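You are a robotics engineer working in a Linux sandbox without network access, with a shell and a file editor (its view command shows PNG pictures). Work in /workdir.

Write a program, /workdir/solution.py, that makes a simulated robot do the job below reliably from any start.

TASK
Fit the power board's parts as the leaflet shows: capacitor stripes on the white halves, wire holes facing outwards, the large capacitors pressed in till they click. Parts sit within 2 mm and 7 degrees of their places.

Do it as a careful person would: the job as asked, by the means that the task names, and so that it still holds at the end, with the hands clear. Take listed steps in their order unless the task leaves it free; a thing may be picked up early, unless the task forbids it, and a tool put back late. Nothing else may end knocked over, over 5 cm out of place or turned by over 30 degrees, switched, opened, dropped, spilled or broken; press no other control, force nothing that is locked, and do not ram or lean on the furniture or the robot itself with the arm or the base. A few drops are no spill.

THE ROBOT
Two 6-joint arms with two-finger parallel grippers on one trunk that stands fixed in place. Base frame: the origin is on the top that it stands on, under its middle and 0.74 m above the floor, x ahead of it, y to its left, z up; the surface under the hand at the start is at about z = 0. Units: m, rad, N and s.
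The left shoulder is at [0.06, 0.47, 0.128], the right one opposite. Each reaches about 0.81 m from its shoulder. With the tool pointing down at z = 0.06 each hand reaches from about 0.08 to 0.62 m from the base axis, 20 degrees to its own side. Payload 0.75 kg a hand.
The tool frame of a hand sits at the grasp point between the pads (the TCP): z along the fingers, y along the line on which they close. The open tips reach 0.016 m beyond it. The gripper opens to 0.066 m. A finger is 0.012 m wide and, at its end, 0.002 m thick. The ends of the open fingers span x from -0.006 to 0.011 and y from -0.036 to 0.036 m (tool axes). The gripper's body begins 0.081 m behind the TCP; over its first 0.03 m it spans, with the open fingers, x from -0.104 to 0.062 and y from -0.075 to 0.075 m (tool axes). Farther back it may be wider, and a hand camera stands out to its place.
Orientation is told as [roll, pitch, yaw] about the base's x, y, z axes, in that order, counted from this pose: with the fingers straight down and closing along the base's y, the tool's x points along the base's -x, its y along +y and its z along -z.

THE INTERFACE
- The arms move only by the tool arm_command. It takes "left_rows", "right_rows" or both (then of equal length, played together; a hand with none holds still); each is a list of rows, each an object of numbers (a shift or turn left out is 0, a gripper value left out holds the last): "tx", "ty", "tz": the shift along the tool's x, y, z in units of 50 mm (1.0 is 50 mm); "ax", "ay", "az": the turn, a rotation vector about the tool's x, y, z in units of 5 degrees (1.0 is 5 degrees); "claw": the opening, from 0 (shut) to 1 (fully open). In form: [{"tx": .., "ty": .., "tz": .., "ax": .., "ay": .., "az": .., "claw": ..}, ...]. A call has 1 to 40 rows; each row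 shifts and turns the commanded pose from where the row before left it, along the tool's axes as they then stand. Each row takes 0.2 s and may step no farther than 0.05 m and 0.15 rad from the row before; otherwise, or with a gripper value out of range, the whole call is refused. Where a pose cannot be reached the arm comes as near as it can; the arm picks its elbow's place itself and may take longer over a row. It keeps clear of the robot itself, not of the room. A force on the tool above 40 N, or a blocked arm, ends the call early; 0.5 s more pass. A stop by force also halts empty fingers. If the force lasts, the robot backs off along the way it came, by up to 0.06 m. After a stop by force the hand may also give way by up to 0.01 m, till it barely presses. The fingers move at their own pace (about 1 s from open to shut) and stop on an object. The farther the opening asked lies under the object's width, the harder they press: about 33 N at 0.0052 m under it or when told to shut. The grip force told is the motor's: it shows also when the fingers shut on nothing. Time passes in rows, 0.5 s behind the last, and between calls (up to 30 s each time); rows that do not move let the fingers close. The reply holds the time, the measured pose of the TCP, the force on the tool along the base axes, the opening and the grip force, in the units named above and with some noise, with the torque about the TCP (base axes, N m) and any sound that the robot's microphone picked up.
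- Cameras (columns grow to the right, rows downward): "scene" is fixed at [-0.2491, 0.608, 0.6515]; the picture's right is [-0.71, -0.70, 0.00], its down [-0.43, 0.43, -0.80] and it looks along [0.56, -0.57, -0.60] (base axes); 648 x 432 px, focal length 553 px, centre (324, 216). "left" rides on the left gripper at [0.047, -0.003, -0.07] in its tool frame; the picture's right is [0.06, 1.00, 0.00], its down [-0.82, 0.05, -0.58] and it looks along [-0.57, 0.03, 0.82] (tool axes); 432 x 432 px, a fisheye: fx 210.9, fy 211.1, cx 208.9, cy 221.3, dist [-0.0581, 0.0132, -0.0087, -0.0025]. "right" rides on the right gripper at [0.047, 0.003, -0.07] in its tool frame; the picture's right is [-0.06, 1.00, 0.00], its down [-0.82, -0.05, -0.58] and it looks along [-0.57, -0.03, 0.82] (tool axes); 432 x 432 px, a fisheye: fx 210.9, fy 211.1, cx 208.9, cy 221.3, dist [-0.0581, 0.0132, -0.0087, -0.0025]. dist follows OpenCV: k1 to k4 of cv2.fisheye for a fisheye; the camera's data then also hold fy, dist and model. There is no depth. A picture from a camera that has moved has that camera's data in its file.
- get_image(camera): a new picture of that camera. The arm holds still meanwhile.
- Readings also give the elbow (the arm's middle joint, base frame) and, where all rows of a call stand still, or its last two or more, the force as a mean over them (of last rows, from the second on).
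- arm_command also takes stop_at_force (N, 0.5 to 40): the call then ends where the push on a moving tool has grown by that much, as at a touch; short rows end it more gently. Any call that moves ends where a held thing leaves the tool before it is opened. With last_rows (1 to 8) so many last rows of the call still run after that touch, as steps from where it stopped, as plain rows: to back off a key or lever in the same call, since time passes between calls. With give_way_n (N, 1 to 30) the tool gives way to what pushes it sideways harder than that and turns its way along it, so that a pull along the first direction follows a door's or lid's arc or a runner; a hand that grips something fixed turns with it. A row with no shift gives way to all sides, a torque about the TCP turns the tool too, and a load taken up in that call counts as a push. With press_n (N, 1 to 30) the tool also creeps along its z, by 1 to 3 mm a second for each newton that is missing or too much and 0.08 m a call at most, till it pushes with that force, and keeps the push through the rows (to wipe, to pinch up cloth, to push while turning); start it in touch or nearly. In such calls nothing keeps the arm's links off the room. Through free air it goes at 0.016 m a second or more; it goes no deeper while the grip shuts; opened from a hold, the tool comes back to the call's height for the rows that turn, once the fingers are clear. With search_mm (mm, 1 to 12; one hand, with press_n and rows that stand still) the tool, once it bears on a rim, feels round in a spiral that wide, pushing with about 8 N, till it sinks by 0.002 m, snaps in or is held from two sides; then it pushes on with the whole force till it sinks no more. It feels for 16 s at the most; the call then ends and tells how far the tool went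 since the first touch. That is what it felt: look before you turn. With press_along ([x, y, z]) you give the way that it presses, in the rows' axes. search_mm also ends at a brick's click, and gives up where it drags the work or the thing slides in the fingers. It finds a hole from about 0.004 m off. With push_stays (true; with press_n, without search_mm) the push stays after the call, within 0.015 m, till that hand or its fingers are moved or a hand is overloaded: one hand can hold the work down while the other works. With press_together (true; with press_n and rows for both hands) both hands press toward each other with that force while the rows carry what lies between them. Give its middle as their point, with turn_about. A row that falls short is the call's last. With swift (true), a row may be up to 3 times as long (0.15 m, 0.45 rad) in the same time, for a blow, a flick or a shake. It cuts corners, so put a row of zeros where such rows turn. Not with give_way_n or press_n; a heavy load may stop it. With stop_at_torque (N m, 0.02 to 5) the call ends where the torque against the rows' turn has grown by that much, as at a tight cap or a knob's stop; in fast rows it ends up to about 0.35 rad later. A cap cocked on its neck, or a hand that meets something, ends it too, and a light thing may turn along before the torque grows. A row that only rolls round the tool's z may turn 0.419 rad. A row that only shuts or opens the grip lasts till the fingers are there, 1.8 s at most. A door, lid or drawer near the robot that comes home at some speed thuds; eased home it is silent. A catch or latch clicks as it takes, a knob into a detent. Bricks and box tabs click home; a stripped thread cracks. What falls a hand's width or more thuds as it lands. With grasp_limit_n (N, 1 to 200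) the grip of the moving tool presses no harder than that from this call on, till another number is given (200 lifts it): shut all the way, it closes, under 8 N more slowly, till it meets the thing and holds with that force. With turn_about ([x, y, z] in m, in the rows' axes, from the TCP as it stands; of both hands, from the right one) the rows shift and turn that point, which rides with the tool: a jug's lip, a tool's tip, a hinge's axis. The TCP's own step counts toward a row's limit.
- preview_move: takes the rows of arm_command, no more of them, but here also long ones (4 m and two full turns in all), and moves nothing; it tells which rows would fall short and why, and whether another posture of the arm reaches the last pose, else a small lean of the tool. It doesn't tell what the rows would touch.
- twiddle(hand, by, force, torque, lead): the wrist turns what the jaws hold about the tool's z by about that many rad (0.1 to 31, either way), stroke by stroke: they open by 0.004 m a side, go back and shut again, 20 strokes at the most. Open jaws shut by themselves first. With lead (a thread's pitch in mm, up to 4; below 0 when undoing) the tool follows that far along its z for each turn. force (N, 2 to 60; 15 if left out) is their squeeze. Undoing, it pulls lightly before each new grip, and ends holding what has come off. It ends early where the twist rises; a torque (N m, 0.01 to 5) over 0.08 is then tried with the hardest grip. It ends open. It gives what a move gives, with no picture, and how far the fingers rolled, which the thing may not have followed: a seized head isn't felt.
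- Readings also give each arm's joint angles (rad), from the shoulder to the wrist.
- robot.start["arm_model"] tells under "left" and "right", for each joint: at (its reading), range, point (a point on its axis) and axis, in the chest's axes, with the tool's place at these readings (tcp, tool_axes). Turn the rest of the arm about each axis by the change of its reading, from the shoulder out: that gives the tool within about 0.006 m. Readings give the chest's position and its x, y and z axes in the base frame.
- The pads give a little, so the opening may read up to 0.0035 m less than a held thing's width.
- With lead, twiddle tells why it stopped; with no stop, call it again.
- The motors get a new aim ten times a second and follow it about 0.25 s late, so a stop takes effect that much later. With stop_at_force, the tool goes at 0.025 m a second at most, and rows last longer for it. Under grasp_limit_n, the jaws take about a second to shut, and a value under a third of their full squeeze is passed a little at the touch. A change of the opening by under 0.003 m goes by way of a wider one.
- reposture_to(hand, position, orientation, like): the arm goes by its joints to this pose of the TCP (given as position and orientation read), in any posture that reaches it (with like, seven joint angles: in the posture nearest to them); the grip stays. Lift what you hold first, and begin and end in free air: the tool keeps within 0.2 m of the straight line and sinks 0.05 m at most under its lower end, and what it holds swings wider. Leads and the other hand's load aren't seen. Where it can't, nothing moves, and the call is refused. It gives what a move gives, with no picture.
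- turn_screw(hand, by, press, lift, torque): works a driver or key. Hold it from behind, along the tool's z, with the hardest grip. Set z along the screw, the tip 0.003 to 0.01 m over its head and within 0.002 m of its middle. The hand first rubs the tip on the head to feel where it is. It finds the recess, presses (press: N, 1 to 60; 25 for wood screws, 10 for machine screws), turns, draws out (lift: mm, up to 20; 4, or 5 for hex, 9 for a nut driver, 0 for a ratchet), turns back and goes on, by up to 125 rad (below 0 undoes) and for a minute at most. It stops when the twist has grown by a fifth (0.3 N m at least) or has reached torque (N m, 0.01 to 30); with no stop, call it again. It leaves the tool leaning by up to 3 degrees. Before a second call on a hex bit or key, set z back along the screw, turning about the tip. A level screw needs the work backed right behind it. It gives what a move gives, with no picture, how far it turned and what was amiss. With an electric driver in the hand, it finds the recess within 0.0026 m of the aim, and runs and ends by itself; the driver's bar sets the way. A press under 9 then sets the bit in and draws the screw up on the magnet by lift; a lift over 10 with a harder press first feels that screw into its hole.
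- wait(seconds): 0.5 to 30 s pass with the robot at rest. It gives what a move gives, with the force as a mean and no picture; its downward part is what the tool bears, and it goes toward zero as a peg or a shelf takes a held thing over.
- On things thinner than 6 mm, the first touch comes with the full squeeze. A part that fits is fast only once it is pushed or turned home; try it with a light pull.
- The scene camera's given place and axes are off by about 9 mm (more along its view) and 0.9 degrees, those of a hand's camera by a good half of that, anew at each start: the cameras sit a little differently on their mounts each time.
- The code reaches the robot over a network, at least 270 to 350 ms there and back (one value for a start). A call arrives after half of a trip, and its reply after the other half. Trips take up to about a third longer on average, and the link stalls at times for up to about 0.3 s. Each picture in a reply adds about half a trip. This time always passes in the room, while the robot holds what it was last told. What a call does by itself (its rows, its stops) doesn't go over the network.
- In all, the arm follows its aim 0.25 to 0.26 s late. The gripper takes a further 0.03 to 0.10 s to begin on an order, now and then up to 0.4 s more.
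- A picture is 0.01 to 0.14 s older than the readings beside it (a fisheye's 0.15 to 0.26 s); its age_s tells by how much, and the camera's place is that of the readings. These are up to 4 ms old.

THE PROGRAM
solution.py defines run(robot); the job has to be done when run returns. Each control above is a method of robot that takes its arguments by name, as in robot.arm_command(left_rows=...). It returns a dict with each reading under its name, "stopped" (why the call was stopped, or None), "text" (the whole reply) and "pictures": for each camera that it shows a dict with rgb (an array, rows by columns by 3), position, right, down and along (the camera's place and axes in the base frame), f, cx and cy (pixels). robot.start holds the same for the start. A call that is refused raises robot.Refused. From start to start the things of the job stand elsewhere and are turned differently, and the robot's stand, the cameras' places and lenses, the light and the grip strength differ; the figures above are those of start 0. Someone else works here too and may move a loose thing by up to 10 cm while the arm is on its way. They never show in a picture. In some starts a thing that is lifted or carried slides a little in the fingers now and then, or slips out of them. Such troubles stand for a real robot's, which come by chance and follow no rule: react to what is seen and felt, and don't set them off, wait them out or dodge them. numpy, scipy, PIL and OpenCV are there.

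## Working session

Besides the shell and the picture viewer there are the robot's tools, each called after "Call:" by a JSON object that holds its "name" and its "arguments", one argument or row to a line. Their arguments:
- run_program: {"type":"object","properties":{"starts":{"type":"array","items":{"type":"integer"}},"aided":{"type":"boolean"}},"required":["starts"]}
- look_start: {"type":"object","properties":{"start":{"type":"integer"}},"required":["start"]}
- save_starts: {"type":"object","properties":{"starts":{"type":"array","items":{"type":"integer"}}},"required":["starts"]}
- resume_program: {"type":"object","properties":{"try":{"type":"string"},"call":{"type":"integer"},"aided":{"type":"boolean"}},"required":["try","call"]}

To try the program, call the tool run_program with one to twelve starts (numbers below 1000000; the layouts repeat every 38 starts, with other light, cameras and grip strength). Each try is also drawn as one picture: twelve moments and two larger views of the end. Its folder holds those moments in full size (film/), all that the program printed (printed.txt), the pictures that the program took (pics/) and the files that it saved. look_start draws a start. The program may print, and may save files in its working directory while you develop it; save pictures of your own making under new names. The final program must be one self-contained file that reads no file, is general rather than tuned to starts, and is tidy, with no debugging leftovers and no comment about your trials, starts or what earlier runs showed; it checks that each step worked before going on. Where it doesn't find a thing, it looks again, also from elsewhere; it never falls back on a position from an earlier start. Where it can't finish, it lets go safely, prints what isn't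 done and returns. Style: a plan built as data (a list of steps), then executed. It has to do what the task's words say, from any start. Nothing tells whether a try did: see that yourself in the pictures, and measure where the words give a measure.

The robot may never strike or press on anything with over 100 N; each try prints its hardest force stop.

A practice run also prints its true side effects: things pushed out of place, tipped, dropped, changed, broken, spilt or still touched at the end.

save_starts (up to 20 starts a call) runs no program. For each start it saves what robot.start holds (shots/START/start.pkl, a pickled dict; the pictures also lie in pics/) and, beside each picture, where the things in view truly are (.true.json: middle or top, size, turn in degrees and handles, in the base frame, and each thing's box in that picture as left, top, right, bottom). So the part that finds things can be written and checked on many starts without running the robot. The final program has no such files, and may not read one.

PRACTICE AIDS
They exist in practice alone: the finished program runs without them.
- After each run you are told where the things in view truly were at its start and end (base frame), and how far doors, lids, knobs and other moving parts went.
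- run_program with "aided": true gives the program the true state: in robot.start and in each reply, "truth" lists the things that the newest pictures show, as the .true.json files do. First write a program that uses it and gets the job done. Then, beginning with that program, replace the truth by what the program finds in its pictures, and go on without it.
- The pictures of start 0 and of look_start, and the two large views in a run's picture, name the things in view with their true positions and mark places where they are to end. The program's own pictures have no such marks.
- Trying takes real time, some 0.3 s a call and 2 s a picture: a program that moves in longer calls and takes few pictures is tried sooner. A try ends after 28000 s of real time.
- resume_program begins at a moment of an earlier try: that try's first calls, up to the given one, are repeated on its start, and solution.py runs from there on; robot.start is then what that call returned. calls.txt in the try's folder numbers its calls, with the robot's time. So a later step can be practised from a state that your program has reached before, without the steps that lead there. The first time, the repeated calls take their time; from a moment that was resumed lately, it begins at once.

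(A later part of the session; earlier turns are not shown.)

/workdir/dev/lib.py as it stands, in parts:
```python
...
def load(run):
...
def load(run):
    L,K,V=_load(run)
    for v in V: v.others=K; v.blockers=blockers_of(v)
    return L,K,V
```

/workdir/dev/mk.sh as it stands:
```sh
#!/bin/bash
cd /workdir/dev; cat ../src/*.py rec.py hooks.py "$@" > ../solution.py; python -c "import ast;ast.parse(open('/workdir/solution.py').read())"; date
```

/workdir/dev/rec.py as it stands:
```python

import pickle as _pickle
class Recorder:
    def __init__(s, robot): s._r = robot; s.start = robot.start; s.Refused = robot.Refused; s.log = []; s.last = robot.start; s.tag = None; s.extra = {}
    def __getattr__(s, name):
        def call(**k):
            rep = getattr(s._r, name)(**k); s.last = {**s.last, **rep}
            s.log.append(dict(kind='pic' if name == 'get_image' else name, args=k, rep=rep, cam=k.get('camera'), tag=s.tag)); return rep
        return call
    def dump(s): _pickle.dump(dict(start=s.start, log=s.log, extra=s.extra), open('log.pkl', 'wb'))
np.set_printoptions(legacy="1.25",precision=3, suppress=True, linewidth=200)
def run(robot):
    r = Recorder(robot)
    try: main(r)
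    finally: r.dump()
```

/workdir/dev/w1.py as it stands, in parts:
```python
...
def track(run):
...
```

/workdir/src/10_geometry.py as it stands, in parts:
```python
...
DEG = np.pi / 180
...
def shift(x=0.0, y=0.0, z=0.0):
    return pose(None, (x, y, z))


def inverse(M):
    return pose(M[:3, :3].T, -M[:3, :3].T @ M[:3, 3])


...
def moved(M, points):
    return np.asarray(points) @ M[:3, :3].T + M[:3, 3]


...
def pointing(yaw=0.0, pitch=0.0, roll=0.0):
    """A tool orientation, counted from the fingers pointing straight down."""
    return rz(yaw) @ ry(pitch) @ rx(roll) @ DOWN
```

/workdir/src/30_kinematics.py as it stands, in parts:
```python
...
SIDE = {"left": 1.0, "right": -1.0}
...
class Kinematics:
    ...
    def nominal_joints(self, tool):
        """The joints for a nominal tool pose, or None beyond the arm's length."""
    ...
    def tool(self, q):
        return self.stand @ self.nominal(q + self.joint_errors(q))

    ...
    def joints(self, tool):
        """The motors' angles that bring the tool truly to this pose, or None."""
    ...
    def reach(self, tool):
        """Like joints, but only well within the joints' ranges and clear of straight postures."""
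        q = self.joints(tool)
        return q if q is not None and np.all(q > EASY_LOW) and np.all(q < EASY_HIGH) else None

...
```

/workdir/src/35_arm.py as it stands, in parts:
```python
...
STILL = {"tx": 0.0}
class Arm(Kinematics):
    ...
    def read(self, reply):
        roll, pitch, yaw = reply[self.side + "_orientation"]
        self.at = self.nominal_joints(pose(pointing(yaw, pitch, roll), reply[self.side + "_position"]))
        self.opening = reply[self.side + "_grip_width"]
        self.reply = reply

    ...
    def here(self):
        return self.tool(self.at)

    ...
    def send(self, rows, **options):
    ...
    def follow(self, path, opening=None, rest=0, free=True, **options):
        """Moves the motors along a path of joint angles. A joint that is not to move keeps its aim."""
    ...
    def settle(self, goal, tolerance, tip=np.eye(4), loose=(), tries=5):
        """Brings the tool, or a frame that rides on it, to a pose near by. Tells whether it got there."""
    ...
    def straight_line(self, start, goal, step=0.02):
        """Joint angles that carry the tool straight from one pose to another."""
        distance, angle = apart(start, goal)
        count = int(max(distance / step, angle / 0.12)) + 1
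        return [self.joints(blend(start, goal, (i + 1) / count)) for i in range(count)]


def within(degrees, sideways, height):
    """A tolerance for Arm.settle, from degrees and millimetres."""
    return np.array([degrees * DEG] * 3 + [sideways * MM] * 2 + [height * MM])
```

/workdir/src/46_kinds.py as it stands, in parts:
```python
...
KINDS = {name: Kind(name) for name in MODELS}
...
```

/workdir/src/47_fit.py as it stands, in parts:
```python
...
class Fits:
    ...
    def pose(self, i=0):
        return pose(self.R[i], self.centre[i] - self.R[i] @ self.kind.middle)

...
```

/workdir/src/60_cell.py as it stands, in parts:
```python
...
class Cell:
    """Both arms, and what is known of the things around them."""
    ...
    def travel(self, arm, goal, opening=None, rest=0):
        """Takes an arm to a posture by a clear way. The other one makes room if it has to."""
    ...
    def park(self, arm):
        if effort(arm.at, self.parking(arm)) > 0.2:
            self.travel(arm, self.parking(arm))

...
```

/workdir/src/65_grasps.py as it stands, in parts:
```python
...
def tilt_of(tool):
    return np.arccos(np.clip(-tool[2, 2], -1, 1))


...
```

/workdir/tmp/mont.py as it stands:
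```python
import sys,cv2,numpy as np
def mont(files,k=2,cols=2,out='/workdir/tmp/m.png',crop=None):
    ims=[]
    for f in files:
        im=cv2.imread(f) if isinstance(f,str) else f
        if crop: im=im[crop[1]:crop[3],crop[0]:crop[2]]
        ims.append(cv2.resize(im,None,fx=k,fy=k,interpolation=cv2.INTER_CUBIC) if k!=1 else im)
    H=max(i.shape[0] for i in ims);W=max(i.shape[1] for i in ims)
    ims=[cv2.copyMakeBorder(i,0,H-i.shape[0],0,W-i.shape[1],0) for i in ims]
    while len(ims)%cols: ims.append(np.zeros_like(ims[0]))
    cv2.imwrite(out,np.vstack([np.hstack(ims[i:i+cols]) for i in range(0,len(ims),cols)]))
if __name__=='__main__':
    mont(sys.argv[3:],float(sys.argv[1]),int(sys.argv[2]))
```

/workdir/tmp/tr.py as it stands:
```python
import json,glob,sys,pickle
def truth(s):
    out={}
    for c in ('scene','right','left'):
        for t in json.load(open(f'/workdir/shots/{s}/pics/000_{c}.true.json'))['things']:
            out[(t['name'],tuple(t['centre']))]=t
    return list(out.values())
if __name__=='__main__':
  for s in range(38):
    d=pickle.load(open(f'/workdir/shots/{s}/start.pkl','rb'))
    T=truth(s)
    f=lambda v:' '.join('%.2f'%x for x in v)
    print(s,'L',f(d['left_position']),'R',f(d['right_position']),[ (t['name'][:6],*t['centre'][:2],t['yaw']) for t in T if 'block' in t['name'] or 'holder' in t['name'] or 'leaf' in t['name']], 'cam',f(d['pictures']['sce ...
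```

```bash
cd /workdir; cat runs/018_start21/printed.txt | cut -c1-220
```

```text
 175 survey 14 cpu 42
 212 film capacitor [0.151 0.106 0.004] t91 0.71 l(90,0,h5) r(0,90,h14)
 251     spot 0.85 [-0.5 -0.2 -0.1] held 0.63 [1447. 1442.] [-1.  0. -1.] [-0.6  0.4 -1. ] sway [-1.6  1.4 -0.7]
 300     spot 0.76 [ 2.3 -2.8  1.3] held 0.60 [1306. 1303.] [ -2.   0. 179.] [-0.9  0.2  1.6] sway [-0.1  1.4 -0.6]
 312     hover [-0.5 -0.1 -0. ] [ 1.8 -1.   7.3] board 23 [ 0.   0.1  0.1  0.  -0.3 -0.2] F2
 319     settled [ 0.1  0.3 -0.1] [-0.2 -0.5  8.8]  F-1
 321     pushed [ 0.6  1.3 -0.4] [-1.7  0.7  4.7]  F7
 329     searched [ 1.4  2.5 -0.2] [-0.7 -0.3 -0.9]  the right tool went since the first touch: [-0.0015, -0.0016, -0.0056] F4
 331     pressed [ 1.9  3.6 -0.4] [-2.1  0.3 -1.1]  F23
      true [-3. -3.  1.] -91.0 0
 345 buzzer [0.174 0.034 0.013] t1 0.52 r(0,90,h9)
 394     spot 0.29 [-10.4  -0.8   0.3] held 0.48 [705. 699.] [108.  46. 116.] [-10.6   0.1   2.8] sway [-1.  -1.3  1. ]
 394 TROUBLE buzzer no route
 405 screw terminal [0.187 0.283 0.005] t89 0.74 l(90,0,h5) r(0,90,h12)
 452     spot 0.81 [0.1 0.1 0.3] held 0.49 [1194.  902.] [ 0.  0. -0.] [-0.3  0.9 -0.8] sway [-1.4  2.9 -1.8]
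 506     spot 0.45 [ 2.7 -3.4  2.5] held 0.58 [1275. 1047.] [-0. -2.  2.] [-2.5 -1.3  1.5] sway [-0.4  0.4 -1.2]
 521     hover [ 0.2  0.  -0.3] [-0.4  0.6  9. ] board 18 [ 0.1  0.1  0.1 -0.1 -0.4 -0.3] F1
 528     settled [-0.1  0.4 -0.1] [-1.3 -1.   8.4]  F0
 531     pushed [ 0.4  1.8 -0.2] [-4.6  0.2  5.4]  stops so far: 1, the hardest at 47 N F8
 540     searched [ 0.2  1.8 -0. ] [-0.6 -0.6 -0.4]  stops so far: 1, the hardest at 47 N F8
 543     pressed [ 0.5  2.5 -0.2] [-1.4 -0.3 -0.9]  stops so far: 1, the hardest at 47 N F8
      true [-3. -3.  1.] -88.0 0
 556 screw terminal [0.119 0.159 0.005] t89 0.66 l(90,0,h5) r(0,90,h12)
 591     spot 0.83 [-0.   0.2 -0.1] held 0.49 [1162.  934.] [ 0.  1. -0.] [-0.1 -1.3 -1.3] sway [-1.5  2.8 -1.8]
 635     spot 0.45 [ 1.4 -2.8  2.4] held 0.55 [1121. 1010.] [ 1. -1.  2.] [-1.9 -0.7 -0.5] sway [-0.3 -0.2 -1.4]
 651     hover [ 0.  -0.3 -0.2] [-0.1  1.3  8.5] board 20 [ 0.2  0.1  0.  -0.1 -0.4 -0.5] F2
 655     settled [0.1 0.3 0.3] [-0.3  0.3  8.4]  F-1
 658     pushed [ 0.8  1.7 -0. ] [-3.9  2.4  6.1]  stops so far: 1, the hardest at 47 N F9
 676     searched [0.5 3.  0.1] [-7.  -0.   5.2]  stops so far: 1, the hardest at 47 N F7
 679     pressed [ 0.7  3.8 -0.3] [-8.1  0.1  5.3]  stops so far: 1, the hardest at 47 N F9
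      true [-2.  2.  4.] -90.0 18
 689 choke [ 0.444 -0.088  0.016] t0 0.41 r(0,120,h11)
 731     spot 0.45 [ 0.7 -0.  -0.7] held 0.48 [1009. 1006.] [ -3.  -4. -64.] [ 0.1 -0.1  0.5] sway [-0.1  0.7 -1.9]
 740     hover [0.1 0.1 0. ] [0.3 0.7 8.6] board 22 [ 0.2  0.1  0.  -0.5 -0.1 -0.3] F2
 746     settled [ 0.   0.4 -0.3] [0.2 0.2 8.5]  F-2
 749     pushed [ 0.5  1.3 -0.5] [-1.2  1.5  4.7]  stops so far: 1, the hardest at 47 N F8
 767     searched [ 0.5  1.7 -0.3] [-3.  -2.5  4.6]  stops so far: 1, the hardest at 47 N F7
 770     pressed [ 1.1  2.7 -0.4] [-6.2 -0.7  3.5]  stops so far: 1, the hardest at 47 N F9
      true [ -7. -15.   2.] -9.0 90
 781 small capacitor [0.372 0.384 0.008] t90 0.54 l(90,0,h5) r(0,90,h20)
 830     spot 0.64 [ 0.   0.1 -0.5] held 0.17 [355. 156.] [-1. -1. -1.] [-0.5 -0.7  0.3] sway [-1.3 -0.6  0.4]
 868     spot 0.43 [1.3 0.2 0.9] held 0.46 [841. 714.] [ 1. -3. -0.] [-0.1  0.3 -0.2] sway [-0.   1.3 -0.8]
 874     hover [ 0.   0.6 -0.1] [-2.5 -0.3  8.2] board 19 [-0.1  0.   0.1  0.1  0.  -0.1] F2
 879     settled [ 0.2 -0.2  0.2] [ 0.2 -0.   9.1]  F-1
 882     pushed [ 1.6 -1.  -0.1] [3.2 3.5 4.8]  stops so far: 1, the hardest at 47 N F8
 900     searched [ 1.4 -1.1 -0.5] [1.7 5.2 4.6]  stops so far: 1, the hardest at 47 N F8
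 903     pressed [ 2.5 -2.  -0.8] [4.7 8.7 3.4]  stops so far: 1, the hardest at 47 N F9
      true [ 2. -9. -1.] -2.0 90
 912 small capacitor [ 0.41  -0.105  0.007] t90 0.52 l(120,0,h4) r(0,90,h20)
 952     spot 0.61 [ 0.7 -0.5 -1.6] held 0.49 [909. 781.] [-4.  2. -2.] [ 1.5  2.8 -2.8] sway [-0.  -0.3  2.2]
1004     spot 0.40 [-0.4 -0.9 -1.8] held 0.51 [1133.  902.] [ 0. -1.  1.] [-0.4 -0.2  3.1] sway [ 0.2  2.3 -0. ]
1019     hover [ 0.  -0.2  0.3] [ 0.6  1.2 10.7] board 21 [ 0.  -0.1  1.2  5.1 -2.6 -0.2] F2
1026     settled [-0.4 -0.2  0.2] [0.1 0.3 7.8]  F2
1029     pushed [-1.   0.4 -0. ] [-1.6 -1.9  5.3]  stops so far: 1, the hardest at 47 N F8
1047     searched [-0.9  0.6 -0.4] [-0.5 -3.7  5.4]  stops so far: 1, the hardest at 47 N F8
1050     pressed [-1.8  1.5 -0.9] [-6.1 -4.9  3.2]  stops so far: 1, the hardest at 47 N F11
      true [ -6. -17.  -1.] 163.0 90
1060 power relay [0.122 0.038 0.018] t1 0.64 l(0,0,h12)
1112     spot 0.76 [-0.4  0.2 -0.1] held 0.43 [668. 387.] [ 0.  0. -0.] [-0.1  3.8 -0.3] sway [-1.3  1.3 -0.9]
1120 TROUBLE power relay the power relay is no longer where it was
1132 power relay [0.405 0.002 0.018] t0 0.59 r(0,90,h12)
1183     spot 0.54 [ 1.3  0.1 -0.3] held 0.63 [1321.  999.] [0. 1. 1.] [-1.4 -1.6  0.9] sway [ 0.   0.9 -0.3]
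1190     hover [-0.  -0.2  0.4] [-0.6 -0.7  8.2] board 15 [-0.1  0.   1.1 -2.1 -5.2  0.4] F2
1197     settled [ 0.4 -0.3  0.3] [0.1 0.5 8.9]  F-2
1200     pushed [1.  1.  0.3] [-2.9  2.2  5.9]  stops so far: 1, the hardest at 47 N F9
1215     searched [ 1.3  1.4 -0.3] [3.7 8.5 5.8]  stops so far: 1, the hardest at 47 N F8
1218     pressed [ 1.9  2.6 -0.4] [ 0.3 10.4  4.8]  stops so far: 1, the hardest at 47 N F10
      true [ 7. -3.  7.] -89.0 0
1227 power relay [ 0.399 -0.182  0.019] t0 0.56 r(0,0,h12)
1267     spot 0.71 [-2.  -0.6  0.9] held 0.54 [1060.  682.] [ 0. -2. -0.] [-1.4 -0.1  2.3] sway [-0.   0.8 -0.6]
1281     hover [-0.  -0.2 -0.2] [-0.7 -0.6  8.7] board 0 [-0. -0.  0.  0. -0. -0.] F2
1288     settled [ 0.5  0.6 -0.3] [-0.6  0.9  9.1]  F0
1291     pushed [ 1.   0.9 -0.4] [-2.3  3.1  5.4]  stops so far: 1, the hardest at 47 N F10
1307     searched [0.6 0.7 0.2] [-1.4 -4.5 -0.4]  stops so far: 1, the hardest at 47 N F7
1310     pressed [0.9 0.8 0.1] [-1.6 -4.3 -0.6]  stops so far: 1, the hardest at 47 N F9
      true [-7. -1.  1.] -89.0 0
1321 transformer [0.509 0.288 0.019] t0 0.68 l(0,90,h11)
1368     spot 0.59 [-0.2 -0.2  0.3] held 0.58 [3967. 3081.] [-1.  0.  0.] [ 0.2 -1.  -0.4] sway [-0.9 -0.2  0.7]
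1377     hover [ 1.3 -1.1  0.6] [1.6 6.4 5.6] board 8 [ -4.8  -3.2  -0.1   6.1  -4.9 -11.5] F6
1384     settled [-0.8 -3.1  0.4] [5.2 4.2 6.1]  F6
1386     pushed [-0.7 -3.3  0.5] [5.4 4.3 6.2]  stops so far: 1, the hardest at 47 N F8
1405     searched [-0.5 -3.1  2.2] [6.8 3.3 5.3]  stops so far: 1, the hardest at 47 N F8
1408     pressed [ 0.1 -4.2  2.3] [9.8 4.8 5.1]  stops so far: 1, the hardest at 47 N F8
      true [  2. -12.   6.] -88.0 0
1421 heat sink [ 0.115 -0.2    0.006] t91 0.52 r(90,0,h5) l(30,90,h14)
1462     spot 0.43 [ 1.5  0.6 -0.6] held 0.42 [1949. 1704.] [1. 2. 2.] [ 0.9 -4.5  0.5] sway [-1.1 -0.5 -2.1]
1510     spot 0.48 [1.6 1.2 2.2] held 0.43 [2516. 2472.] [ 79.   5. 155.] [0.8 0.2 0.1] sway [-0.9  0.7  1.2]
1566     spot 0.32 [ 0.7 -0.6 -1.7] held 0.45 [2357. 2174.] [180.   0.   1.] [-0.3 -1.5  2.2] sway [-2.1 -1.6 -2.5]
1613     spot 0.41 [1.3 2.1 2.3] held 0.43 [2448. 2385.] [ 80.   5. 154.] [0.8 0.7 0.7] sway [-0.7  0.7  1.2]
1665     spot 0.32 [ 0.8  0.2 -2.2] held 0.47 [2331. 2052.] [179.   0.   0.] [0.2 0.5 0.9] sway [-1.3 -1.  -2. ]
      true [-161.  142.   89.] 42.0 130
1674 large capacitor [0.3   0.069 0.02 ] t44 0.62 r(15,150,h35)
1718     spot 0.65 [-0.9  0.8  0.6] held 0.56 [1943. 1695.] [ 1.  0. -2.] [-0.4  0.9  0.1] sway [ 0.1  1.3 -0.6]
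1727     hover [-0.5  0.  -0.5] [-0.5 -1.1  8. ] board 18 [ 0.3  0.2  1.2 -3.7 -6.5 -0.2] F2
1734     settled [ 0.1 -0.   0.2] [ 0.7 -0.4  9.3]  F-2
1736     pushed [ 0.8  1.  -0.4] [-2.5  2.3  4.6]  stops so far: 1, the hardest at 47 N F7
1755     searched [ 1.   0.4 -2. ] [-3.8 -1.   4.7]  stops so far: 1, the hardest at 47 N F8
1758     pressed [ 1.1  1.3 -2.5] [-6.1 -0.3  4.1]  stops so far: 1, the hardest at 47 N F9
      true [-28.   9.  -4.] -96.0 90
1769 large capacitor [ 0.466 -0.01   0.01 ] t90 0.53 r(45,0,h15)
1801     spot 0.51 [-0.6 -1.2  0.5] held 0.54 [1747. 1603.] [-0. -1.  0.] [ 1.   0.5 -0.1] sway [ 0.2  0.6 -0.2]
1810 TROUBLE large capacitor no clear way for the right arm
cpu 128
```

```bash
cd /workdir/dev; cat > w2.py <<'EOF'
exec(open('w1.py').read().split("if __name__")[0])
np.set_printoptions(formatter={'float':lambda x:'%6.2f'%x})
idle=[];small=[];claw=[];rep=[]
for run in ('018_start25','018_start21','017_start25','017_start21'):
    L,K,T=track(run)
    def at(h,r):
        a,p,y=r[h+'_orientation']; return K[h].nominal_joints(pose(pointing(y,p,a),r[h+'_position']))
    for p,t in zip(T,T[1:]):
        o='left' if t['h']=='right' else 'right'
        idle.append(np.r_[(at(o,t['rep'])-at(o,p['rep']))*1e3,p['h']==o])
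        d=(t['a1']-t['a0'])*1e3; dq=(t['q1']-t['q0'])*1e3
        if t['kind']=='cmd':
            rows=t['args'][t['h']+'_rows']
            if 'claw' in rows[0] and len(rows)==1: claw.append(dq)
            elif abs(d).max()<45: small.append(np.r_[d,dq,(t['a0']-t['q0'])*1e3,abs(p['a1']-p['a0']).max()>0.045])
idle=np.array(idle); small=np.array(small); claw=np.array(claw)
print('idle, first call after moving',idle[idle[:,6]==1,:6].std(0)); print('idle later',idle[idle[:,6]==0,:6].std(0)); print('claw',claw.std(0),len(claw))
print(len(small))
for first in (1,0):
  S=small[small[:,18]==first]
  for j in range(6):
    m=abs(S[:,j])<0.2; print(first,j,m.sum(),'std uncommanded %.2f'%S[m,6+j].std(),'corr with aim-q %.2f'%np.corrcoef(S[m,6+j],S[m,12+j])[0,1])
m=(abs(small[:,2])<0.2)&(abs(small[:,4])<0.2); print(np.corrcoef(small[m][:,6:12].T))
EOF
python w2.py; grep -n "def \|main" e4.py e5.py e6.py e7.py e8.py | head -30
```

```text
idle, first call after moving [  1.20   2.05   3.02   2.71   2.07   2.41]
idle later [  0.84   0.86   1.00   1.45   1.00   1.65]
claw [  1.96   2.37   2.82   4.83   3.34   5.64] 89
189
1 0 37 std uncommanded 1.23 corr with aim-q 0.12
1 1 25 std uncommanded 1.59 corr with aim-q -0.05
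1 2 28 std uncommanded 3.22 corr with aim-q 0.53
1 3 19 std uncommanded 1.20 corr with aim-q 0.05
1 4 16 std uncommanded 4.00 corr with aim-q 0.22
1 5 15 std uncommanded 1.60 corr with aim-q 0.22
0 0 104 std uncommanded 1.39 corr with aim-q -0.03
0 1 71 std uncommanded 2.40 corr with aim-q 0.45
0 2 102 std uncommanded 2.67 corr with aim-q 0.12
0 3 45 std uncommanded 1.65 corr with aim-q 0.37
0 4 53 std uncommanded 2.73 corr with aim-q 0.19
0 5 46 std uncommanded 3.08 corr with aim-q 0.62
[[  1.00  -0.08  -0.12  -0.43   0.11   0.36]
 [ -0.08   1.00  -0.24  -0.03   0.35  -0.07]
 [ -0.12  -0.24   1.00   0.01  -0.65  -0.17]
 [ -0.43  -0.03   0.01   1.00  -0.04  -0.50]
 [  0.11   0.35  -0.65  -0.04   1.00   0.10]
 [  0.36  -0.07  -0.17  -0.50   0.10   1.00]]
e4.py:1:def main(r):
e4.py:6:    def true(name, near):
e4.py:20:        def err():
e4.py:22:        def tr():
e5.py:1:def main(r):
e5.py:5:    def true(name, near, src=None):
e5.py:8:    def blocks(): return [(t['name'][:4], t['centre'], t['yaw'], t.get('tilt')) for t in r.last['truth'] if 'parts block' in t['name']]
e5.py:9:    def eye(a, target, tilt, roll, d):
e5.py:21:    def pick(a, name, near, gy, depth, slot):
e5.py:36:    def inspect(a, o, G, name):
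e5.py:46:    def insert(a, S, name, press):
e5.py:49:        def err():
e6.py:1:def main(r):
e6.py:13:    def true(name, near, src=None):
e6.py:16:    def blocks(): return [(t['name'][:4], t['centre'], t['yaw'], t.get('tilt')) for t in r.last['truth'] if 'parts block' in t['name']]
e6.py:21:        def state(what): t = true(name, near)[1]; print('  ', what, t['centre'], t['yaw'], t.get('tilt'), blocks(), a.reply[a.side + '_contact_force'], a.reply[a.side + '_wrist_torque'], a.opening, sounds(a.reply))
e7.py:1:def main(r):
e7.py:10:    def blocks(): return [t for t in r.last['truth'] if 'parts block' in t['name']]
e7.py:15:        def state(what): t = x.true(name, near)[1]; print('  ', what, t['centre'], t.get('tilt'), [(b['centre'], b['tilt']) for b in blocks()], a.reply[a.side + '_contact_force'][2], a.reply[o.side + '_contact_force'][2], a.opening, sounds(a.reply))
e8.py:3:def about(p, R): return shift(*p) @ pose(R) @ shift(*-np.array(p))
e8.py:4:def main(r):
e8.py:12:        def state(what):
e8.py:36:        def free(M):
```

```bash
cd /workdir/dev; cat > w3.py <<'EOF'
exec(open('w1.py').read().split("if __name__")[0])
np.set_printoptions(formatter={'float':lambda x:'%6.1f'%x})
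L,K,T=track('018_start25')
def at(h,r):
    a,p,y=r[h+'_orientation']; return K[h].nominal_joints(pose(pointing(y,p,a),r[h+'_position']))
for p,t in zip(T,T[1:]):
    if 1112<t['rep']['clock']<1160:
        print('%6.1f'%t['rep']['clock'],t['h'],t['kind'],(at('right',t['rep'])-at('right',p['rep']))*1e3, (np.array(t['rep']['right_position'])-p['rep']['right_position'])*1e3, t['rep']['right_joint angles'])
EOF
python w3.py; sed -n 46,86p e5.py
```

```text
1115.0 left cmd [  -1.2   -0.5   -1.6   -2.2    2.1   -3.0] [   0.2   -0.7    0.6] [0.435, -0.421, 0.0, 2.063, 0.007, 1.47, 0.445]
1116.8 left cmd [  -1.0   -1.6   -0.0    1.0   -1.0   -1.1] [   0.1    0.0    0.4] [0.435, -0.421, 0.0, 2.061, 0.007, 1.47, 0.445]
1118.8 left cmd [   0.6    0.5   -1.4   -0.0    0.9    0.6] [   0.1    0.2    0.3] [0.435, -0.422, 0.0, 2.061, 0.007, 1.47, 0.445]
1120.0 left cmd [   0.6   -1.0    0.1   -0.9   -1.0    0.6] [   0.1    0.0    0.2] [0.435, -0.422, 0.0, 2.061, 0.007, 1.47, 0.445]
1121.3 left cmd [   0.0   -0.0   -0.3   -0.0    0.3    0.0] [   0.0    0.0    0.1] [0.435, -0.422, 0.0, 2.059, 0.007, 1.471, 0.445]
1122.5 left cmd [  -0.6    0.1   -0.8    0.0    0.6   -0.6] [   0.1   -0.1    0.2] [0.435, -0.422, 0.0, 2.059, 0.007, 1.471, 0.445]
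1123.8 left cmd [   0.2   -0.3   -0.1   -0.0    0.4    0.2] [  -0.1    0.0    0.1] [0.435, -0.422, 0.0, 2.059, 0.007, 1.471, 0.445]
1125.7 left press [   0.4   -0.7   -0.1   -0.4   -0.1    0.4] [   0.0    0.0    0.2] [0.435, -0.424, 0.0, 2.059, 0.007, 1.471, 0.445]
1126.8 left rep [  -0.4   -0.2   -0.2    0.0    0.4   -0.4] [   0.0   -0.1    0.1] [0.435, -0.424, 0.0, 2.059, 0.007, 1.471, 0.445]
1134.6 left press [   0.4   -0.7   -1.1   -0.9   -0.0    0.4] [   0.2    0.0    0.5] [0.435, -0.424, 0.0, 2.058, 0.005, 1.471, 0.445]
1135.7 left rep [   0.0    0.0    0.0    0.0    0.0    0.0] [   0.0    0.0    0.0] [0.435, -0.424, 0.0, 2.058, 0.005, 1.471, 0.445]
1137.5 left press [   0.0    0.0    0.3    0.0   -0.3   -0.0] [   0.0    0.0   -0.1] [0.435, -0.424, 0.0, 2.058, 0.005, 1.471, 0.445]
1138.6 left rep [   0.2   -0.3    0.2   -0.0    0.1    0.2] [  -0.1    0.0    0.0] [0.435, -0.424, 0.0, 2.058, 0.005, 1.471, 0.445]
1139.9 left cmd [   0.0    0.0    0.0    0.0    0.0    0.0] [   0.0    0.0    0.0] [0.435, -0.424, 0.0, 2.058, 0.005, 1.471, 0.445]
1141.3 left cmd [   0.0    0.0    0.3    0.0   -0.3   -0.0] [   0.0    0.0   -0.1] [0.435, -0.424, 0.0, 2.059, 0.005, 1.471, 0.445]
1144.3 left cmd [  -0.4   -0.1    0.1    0.0    0.0   -0.4] [   0.0   -0.1    0.0] [0.435, -0.424, 0.0, 2.059, 0.005, 1.471, 0.445]
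1149.4 left cmd [   1.6    0.6   -0.2   -1.9    0.4    1.7] [   0.0    0.0   -0.1] [0.435, -0.424, 0.0, 2.059, 0.005, 1.471, 0.445]
1154.0 left cmd [   0.0    0.0    0.0    0.0    0.0    0.0] [   0.0    0.0    0.0] [0.435, -0.424, 0.0, 2.059, 0.005, 1.471, 0.445]
1156.8 left cmd [   0.0    0.0    0.0    0.0    0.0    0.0] [   0.0    0.0    0.0] [0.435, -0.424, 0.0, 2.059, 0.005, 1.471, 0.445]
1158.0 left cmd [   0.0    0.0    0.0    0.0    0.0    0.0] [   0.0    0.0    0.0] [0.435, -0.424, 0.0, 2.059, 0.005, 1.471, 0.445]
1159.3 left cmd [  -0.2    0.3   -0.2    0.0   -0.1   -0.2] [   0.1    0.0    0.0] [0.435, -0.424, 0.0, 2.059, 0.005, 1.471, 0.445]
    def insert(a, S, name, press):
        jgo(a, shift(z=0.03) @ S @ G, via=0.12, rest=2); r.tag = ('hover', name); a.look(); a.read(r.wait(seconds=0.5))
        P, t = true(name, S[:3, 3]); held = inverse(a.here()) @ P; print('  held', to_twist(G @ held) * 1e3, t.get('tilt'))
        def err():
            E = inverse(S) @ a.here() @ held; return np.r_[E[:3, 3] * 1e3, rotvec(E[:3, :3]) / DEG]
        for off in [(0, 0)] + [(q * np.cos(w), q * np.sin(w)) for q, n in ((1.3, 6), (2.5, 10)) for w in np.arange(n) * 2 * np.pi / n]:
            T = S @ shift(off[0] * MM + 0.0007, off[1] * MM, 0.0055); t0 = r.last['clock']
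            lgo(a, shift(z=0.006) @ T @ inverse(held), step=0.005, rest=1); e0 = err()
            ok = a.settle(T, within(1.5, 0.45, 0.45), held, loose=(1,)); e1 = err()
            q = a.at.copy(); dz = (a.tool(q + [0, 1e-3, 0, 0, 0, 0]) @ held)[2, 3] - (a.tool(q) @ held)[2, 3]
            drop = (T[2, 3] - 0.0045 - (a.here() @ held)[2, 3]) / dz * 1e-3
            a.follow([q + [0, drop * k / 4, 0, 0, 0, 0] for k in range(1, 5)], rest=1, free=False)
            print('  ', np.round(off, 1), 'hover', e0[:3], ok, e1[:3], 'end', err(), '%.1f s' % (r.last['clock'] - t0), sounds(a.reply))
            if err()[2] < 3.5: break
        else: return
        for d in press:
            lgo(a, shift(z=-d * MM) @ S @ inverse(held), step=0.003, rest=2, free=False); print('   press', d, err(), a.reply[a.side + '_contact_force'], true(name, S[:3, 3])[1]['centre'], true(name, S[:3, 3])[1].get('tilt'), sounds(a.reply))
        lgo(a, shift(z=0.001) @ S @ inverse(held), step=0.01, free=False); a.grip(a.opening + 0.014); lgo(a, shift(z=0.05) @ a.here()); r.tag = ('done', name); a.look(); a.read(r.wait(seconds=0.5)); print('   left', true(name, S[:3, 3])[1])
    # buzzer
    P, G, S = pick(R, 'buzzer', (0.272, -0.169, 0), 0, 0.011, 1)
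    if G is not None:
        inspect(R, L, G, 'buzzer'); park(L)
        T = pose(P[:3, :3], (0.17, -0.18, 0.0055)); jgo(R, shift(z=0.02) @ T @ G); lgo(R, T @ G, step=0.004, rest=1); R.grip(0.04); lgo(R, shift(z=0.05) @ T @ G); R.look(); R.read(r.wait(seconds=2)); print('  set down', true('buzzer', T[:3, 3])[1])
    P, G, S = pick(R, 'heat sink', (0.167, -0.287, 0), 0, 0.02, 11)
    if G is not None:
        inspect(R, L, G, 'heat sink'); park(L); insert(R, S, 'heat sink', (4,))
    park(R)
    for near, slot in (((0.312, 0.257, 0), 12), ((0.209, 0.181, 0), 13)):
        P, G, S = pick(L, 'large capacitor', near, 0, 0.018, slot)
        if G is None: continue
        if slot == 12:
            inspect(L, R, G, 'large capacitor')
            jgo(L, slanted('left', 45, 90, ST), via=0, rest=1); T = slanted('right', 45, 180, moved(L.here(), inverse(G)[:3, 3] - [0, 0, 0.007])) @ shift(z=-0.007)
            jgo(R, T @ shift(z=-0.08), via=0, opening=0.045); lgo(R, T @ shift(z=-0.035), rest=1); r.tag = 'over'; R.look(); print('over', sounds(lgo(R, T, rest=1)), R.settle(T, within(1.5, 1, 1)))
            R.look(); R.grip(0); print(' both', R.opening, L.opening, R.reply['left_contact_force'], R.reply['right_contact_force']); L.grip(0.045); A = L.here(); lgo(L, A @ shift(z=-0.04), rest=1); L.look(); R.look()
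            lgo(L, A, rest=1); L.settle(A, within(1.5, 1, 1)); L.grip(0); R.grip(0.045); lgo(R, T @ shift(z=-0.08)); L.look(); print(' back', L.opening); park(R)
        insert(L, S, 'large capacitor', (4, 10, 16, 22, 28))
    P, G, S = pick(L, 'transformer', (0.344, 0.443, 0), 0, 0.02, 10)
    if G is not None:
        inspect(L, R, G, 'transformer'); park(R); insert(L, S, 'transformer', (4,))
    park(L)
```

```bash
cd /workdir/dev; cat > w4.py <<'EOF'
exec(open('lib.py').read())
np.set_printoptions(formatter={'float':lambda x:'%5.1f'%x})
L,K,V=load(sys.argv[1]); 
lo,hi=float(sys.argv[2]),float(sys.argv[3])
for v in V:
    c=v.read['clock']
    if not lo<c<hi: continue
    for h in SIDE:
        if v.read[h+'_grip_force']>8 and v.read[h+'_grip_width']>0.004:
            r,p,y=v.read[h+'_orientation']; T=K[h].tool(K[h].nominal_joints(pose(pointing(y,p,r),v.read[h+'_position'])))
            ts=[t for t in v.truth or [] if t['name'] in KINDS and np.linalg.norm(np.array(t['centre'])-T[:3,3])<0.04]
            for t in ts: print('%5.0f'%c,v.name[0],h[0],t['name'][:12],moved(inverse(T),np.array(t['centre'])-[0.003,-0.001,0.001])*1e3,'tooltilt %3.0f'%(tilt_of(T)/DEG),t['yaw'],t.get('tilt'),'grip %.0f %.1f'%(v.read[h+'_grip_force'],v.read[h+'_grip_width']*1e3))
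EOF
python w4.py 018_start25 350 710; python w4.py 018_start25 1150 1230;  python w4.py 018_start25 1330 1400
```

```text
  380 r r buzzer [  3.3   0.6  12.5] tooltilt  54 -1.0 55 grip 33 16.3
  380 l r buzzer [  3.3   0.6  12.5] tooltilt  54 -1.0 55 grip 33 16.3
  385 l r buzzer [  3.0  -1.0  13.4] tooltilt  54 -118.0 53 grip 34 16.3
  389 l r buzzer [  2.1  -1.1  13.2] tooltilt  54 178.0 52 grip 33 16.3
  394 l r buzzer [  1.4   0.5  13.5] tooltilt  54 63.0 54 grip 33 16.3
  406 l r buzzer [  2.0   1.2  13.6] tooltilt  88 2.0 88 grip 33 16.3
  424 l l buzzer [  5.4  -0.3  11.7] tooltilt  53 -62.0 125 grip 34 16.3
  424 r l buzzer [  5.4  -0.3  11.7] tooltilt  53 -62.0 125 grip 34 16.3
  428 r l buzzer [  5.4  -0.9  11.8] tooltilt  54 2.0 126 grip 33 16.3
  433 r l buzzer [  5.7   0.6  11.3] tooltilt  54 117.0 127 grip 33 16.3
  437 r l buzzer [  5.4  -0.4  11.3] tooltilt  53 -179.0 127 grip 34 16.3
  463 r l buzzer [  5.8   0.3  11.3] tooltilt  89 -40.0 89 grip 33 16.3
  491 r r buzzer [  2.6   1.1  16.7] tooltilt  54 -179.0 55 grip 32 16.3
  491 l r buzzer [  2.6   1.1  16.7] tooltilt  54 -179.0 55 grip 32 16.3
  496 l r buzzer [  3.4  -1.0  16.6] tooltilt  54 61.0 55 grip 33 16.3
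  500 l r buzzer [  0.8  -0.9  17.0] tooltilt  54 -3.0 52 grip 33 16.3
  505 l r buzzer [  1.5   0.7  16.3] tooltilt  54 -115.0 52 grip 32 16.3
  524 l r buzzer [  3.0  -0.7  15.7] tooltilt  88 40.0 90 grip 33 16.3
  549 l l buzzer [  6.1   0.2  11.9] tooltilt  53 -178.0 128 grip 33 16.3
  549 r l buzzer [  6.1   0.2  11.9] tooltilt  53 -178.0 128 grip 33 16.3
  554 r l buzzer [  7.1   0.4  12.1] tooltilt  52 117.0 129 grip 33 16.3
  559 r l buzzer [  7.2  -0.5  12.4] tooltilt  52 3.0 127 grip 33 16.3
  563 r l buzzer [  6.4  -0.7  12.2] tooltilt  52 -63.0 127 grip 33 16.3
  600 l l screw termin [  4.3   0.7  12.4] tooltilt  54 -146.0 70 grip 33 21.7
  600 r l screw termin [  3.9  -0.0  13.0] tooltilt  54 -146.0 70 grip 33 21.7
  606 r l screw termin [  5.0   0.4  12.1] tooltilt  53 147.0 45 grip 33 21.7
  610 r l screw termin [  4.9  -0.1  12.4] tooltilt  53 33.0 111 grip 33 21.7
  614 r l screw termin [  4.0   0.4  12.5] tooltilt  53 -34.0 136 grip 33 21.7
  628 r l screw termin [  5.0   0.1  12.8] tooltilt  49 -180.0 50 grip 33 21.7
  652 r r screw termin [  1.4   0.7  19.1] tooltilt  54 37.0 51 grip 33 11.4
  652 l r screw termin [  1.4   0.7  19.1] tooltilt  54 37.0 51 grip 33 11.4
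  657 l r screw termin [  1.5  -1.1  18.8] tooltilt  54 145.0 50 grip 33 11.4
  661 l r screw termin [  4.0  -0.9  21.4] tooltilt  53 -149.0 55 grip 33 11.4
  666 l r screw termin [  4.2   0.9  21.0] tooltilt  54 -30.0 57 grip 33 11.4
  678 r r screw termin [  3.2  -0.3  23.8] tooltilt   2 -90.0 2 grip 33 11.4
 1175 l l power relay [  4.5   0.4  13.4] tooltilt  54 35.0 53 grip 33 11.8
 1175 r l power relay [  4.5   0.4  13.4] tooltilt  54 35.0 53 grip 33 11.8
 1180 r l power relay [  5.3   0.3  14.4] tooltilt  54 -33.0 53 grip 33 11.8
 1184 r l power relay [  4.8  -0.3  14.1] tooltilt  54 -145.0 54 grip 33 11.8
 1188 r l power relay [  4.3  -0.7  14.1] tooltilt  54 146.0 54 grip 33 11.8
 1203 l l power relay [  6.2  -0.6  16.4] tooltilt   1 -90.0 1 grip 33 11.8
 1354 l l transformer [  2.8   0.8   9.2] tooltilt  53 146.0 53 grip 33 34.2
 1354 r l transformer [  2.8   0.8   9.2] tooltilt  53 146.0 53 grip 33 34.2
 1359 r l transformer [  3.5  -0.1   9.1] tooltilt  53 34.0 52 grip 33 34.2
 1364 r l transformer [  5.5  -0.3  12.4] tooltilt  53 -31.0 54 grip 33 34.2
 1368 r l transformer [  5.2  -0.0  12.6] tooltilt  53 -150.0 56 grip 33 34.2
 1376 l l transformer [  4.6  -0.6  12.2] tooltilt   1 -90.0 4 grip 33 34.2
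```

```bash
cd /workdir/dev; cat > x1.py <<'EOF'
def main(r):
    c = Cell(r); rng = np.random.default_rng(int(abs(r.start['left_position'][0]) * 1e4)); out = r.extra['out'] = []
    for a in c.arms: c.park(a)
    for a in c.arms:
        for spot in range(2):
            T = pose(pointing(-a.sign * rng.uniform(-2.0, 0.3) * -1 * -1), (rng.uniform(0.21, 0.3), -a.sign * rng.uniform(-0.02, 0.08), 0.1))
            q = a.reach(T)
            if q is None: T[:3, :3] = pointing(0); q = a.reach(T)
            if q is None: continue
            c.travel(a, q); tip = shift(z=0.025); G = T @ tip
            for k in range(14):
                var = k % 7
                a.follow(a.straight_line(a.here(), T, 0.012), rest=1)
                n = len(r.log); ok = a.settle(G, within(1.5, 0.4, 1.5), tip, tries=3); n = len(r.log) - n
                P0, q0, aim0 = a.here() @ tip, a.at.copy(), a.aim.copy()
                dz = ((a.tool(q0 + [0, 1e-3, 0, 0, 0, 0]) @ tip)[2, 3] - P0[2, 3]) / 1e-3; drop = -0.005 / dz
                j2 = lambda m: [q0 + [0, drop * (i + 1) / m, 0, 0, 0, 0] for i in range(m)]
                line = lambda m: [a.joints(shift(z=-0.005 * (i + 1) / m) @ a.here()) for i in range(m)]
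                path, rest = [(j2(1), 0), (j2(4), 2), (line(1), 0), (line(4), 2), ([q0], 0), ([q0], 3), (j2(1), 0)][var]
                if var == 5: a.send([STILL] * 4)
                elif var == 4: a.send([{'tz': 1e-3}])
                elif var == 6: a.follow(path, free=False, stop_at_force=40)
                else: a.follow(path, rest=rest, free=False)
                out.append(dict(side=a.side, var=var, ok=ok, n=n, G=G, P0=P0, P1=a.here() @ tip, want=a.tool(path[-1]) @ tip, q0=q0, q1=a.at.copy(), qw=path[-1], aim0=aim0, aim1=a.aim.copy(), bias=a.bias.copy()))
        c.park(a)
EOF
./mk.sh x1.py
```

```text
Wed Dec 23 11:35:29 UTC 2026
```

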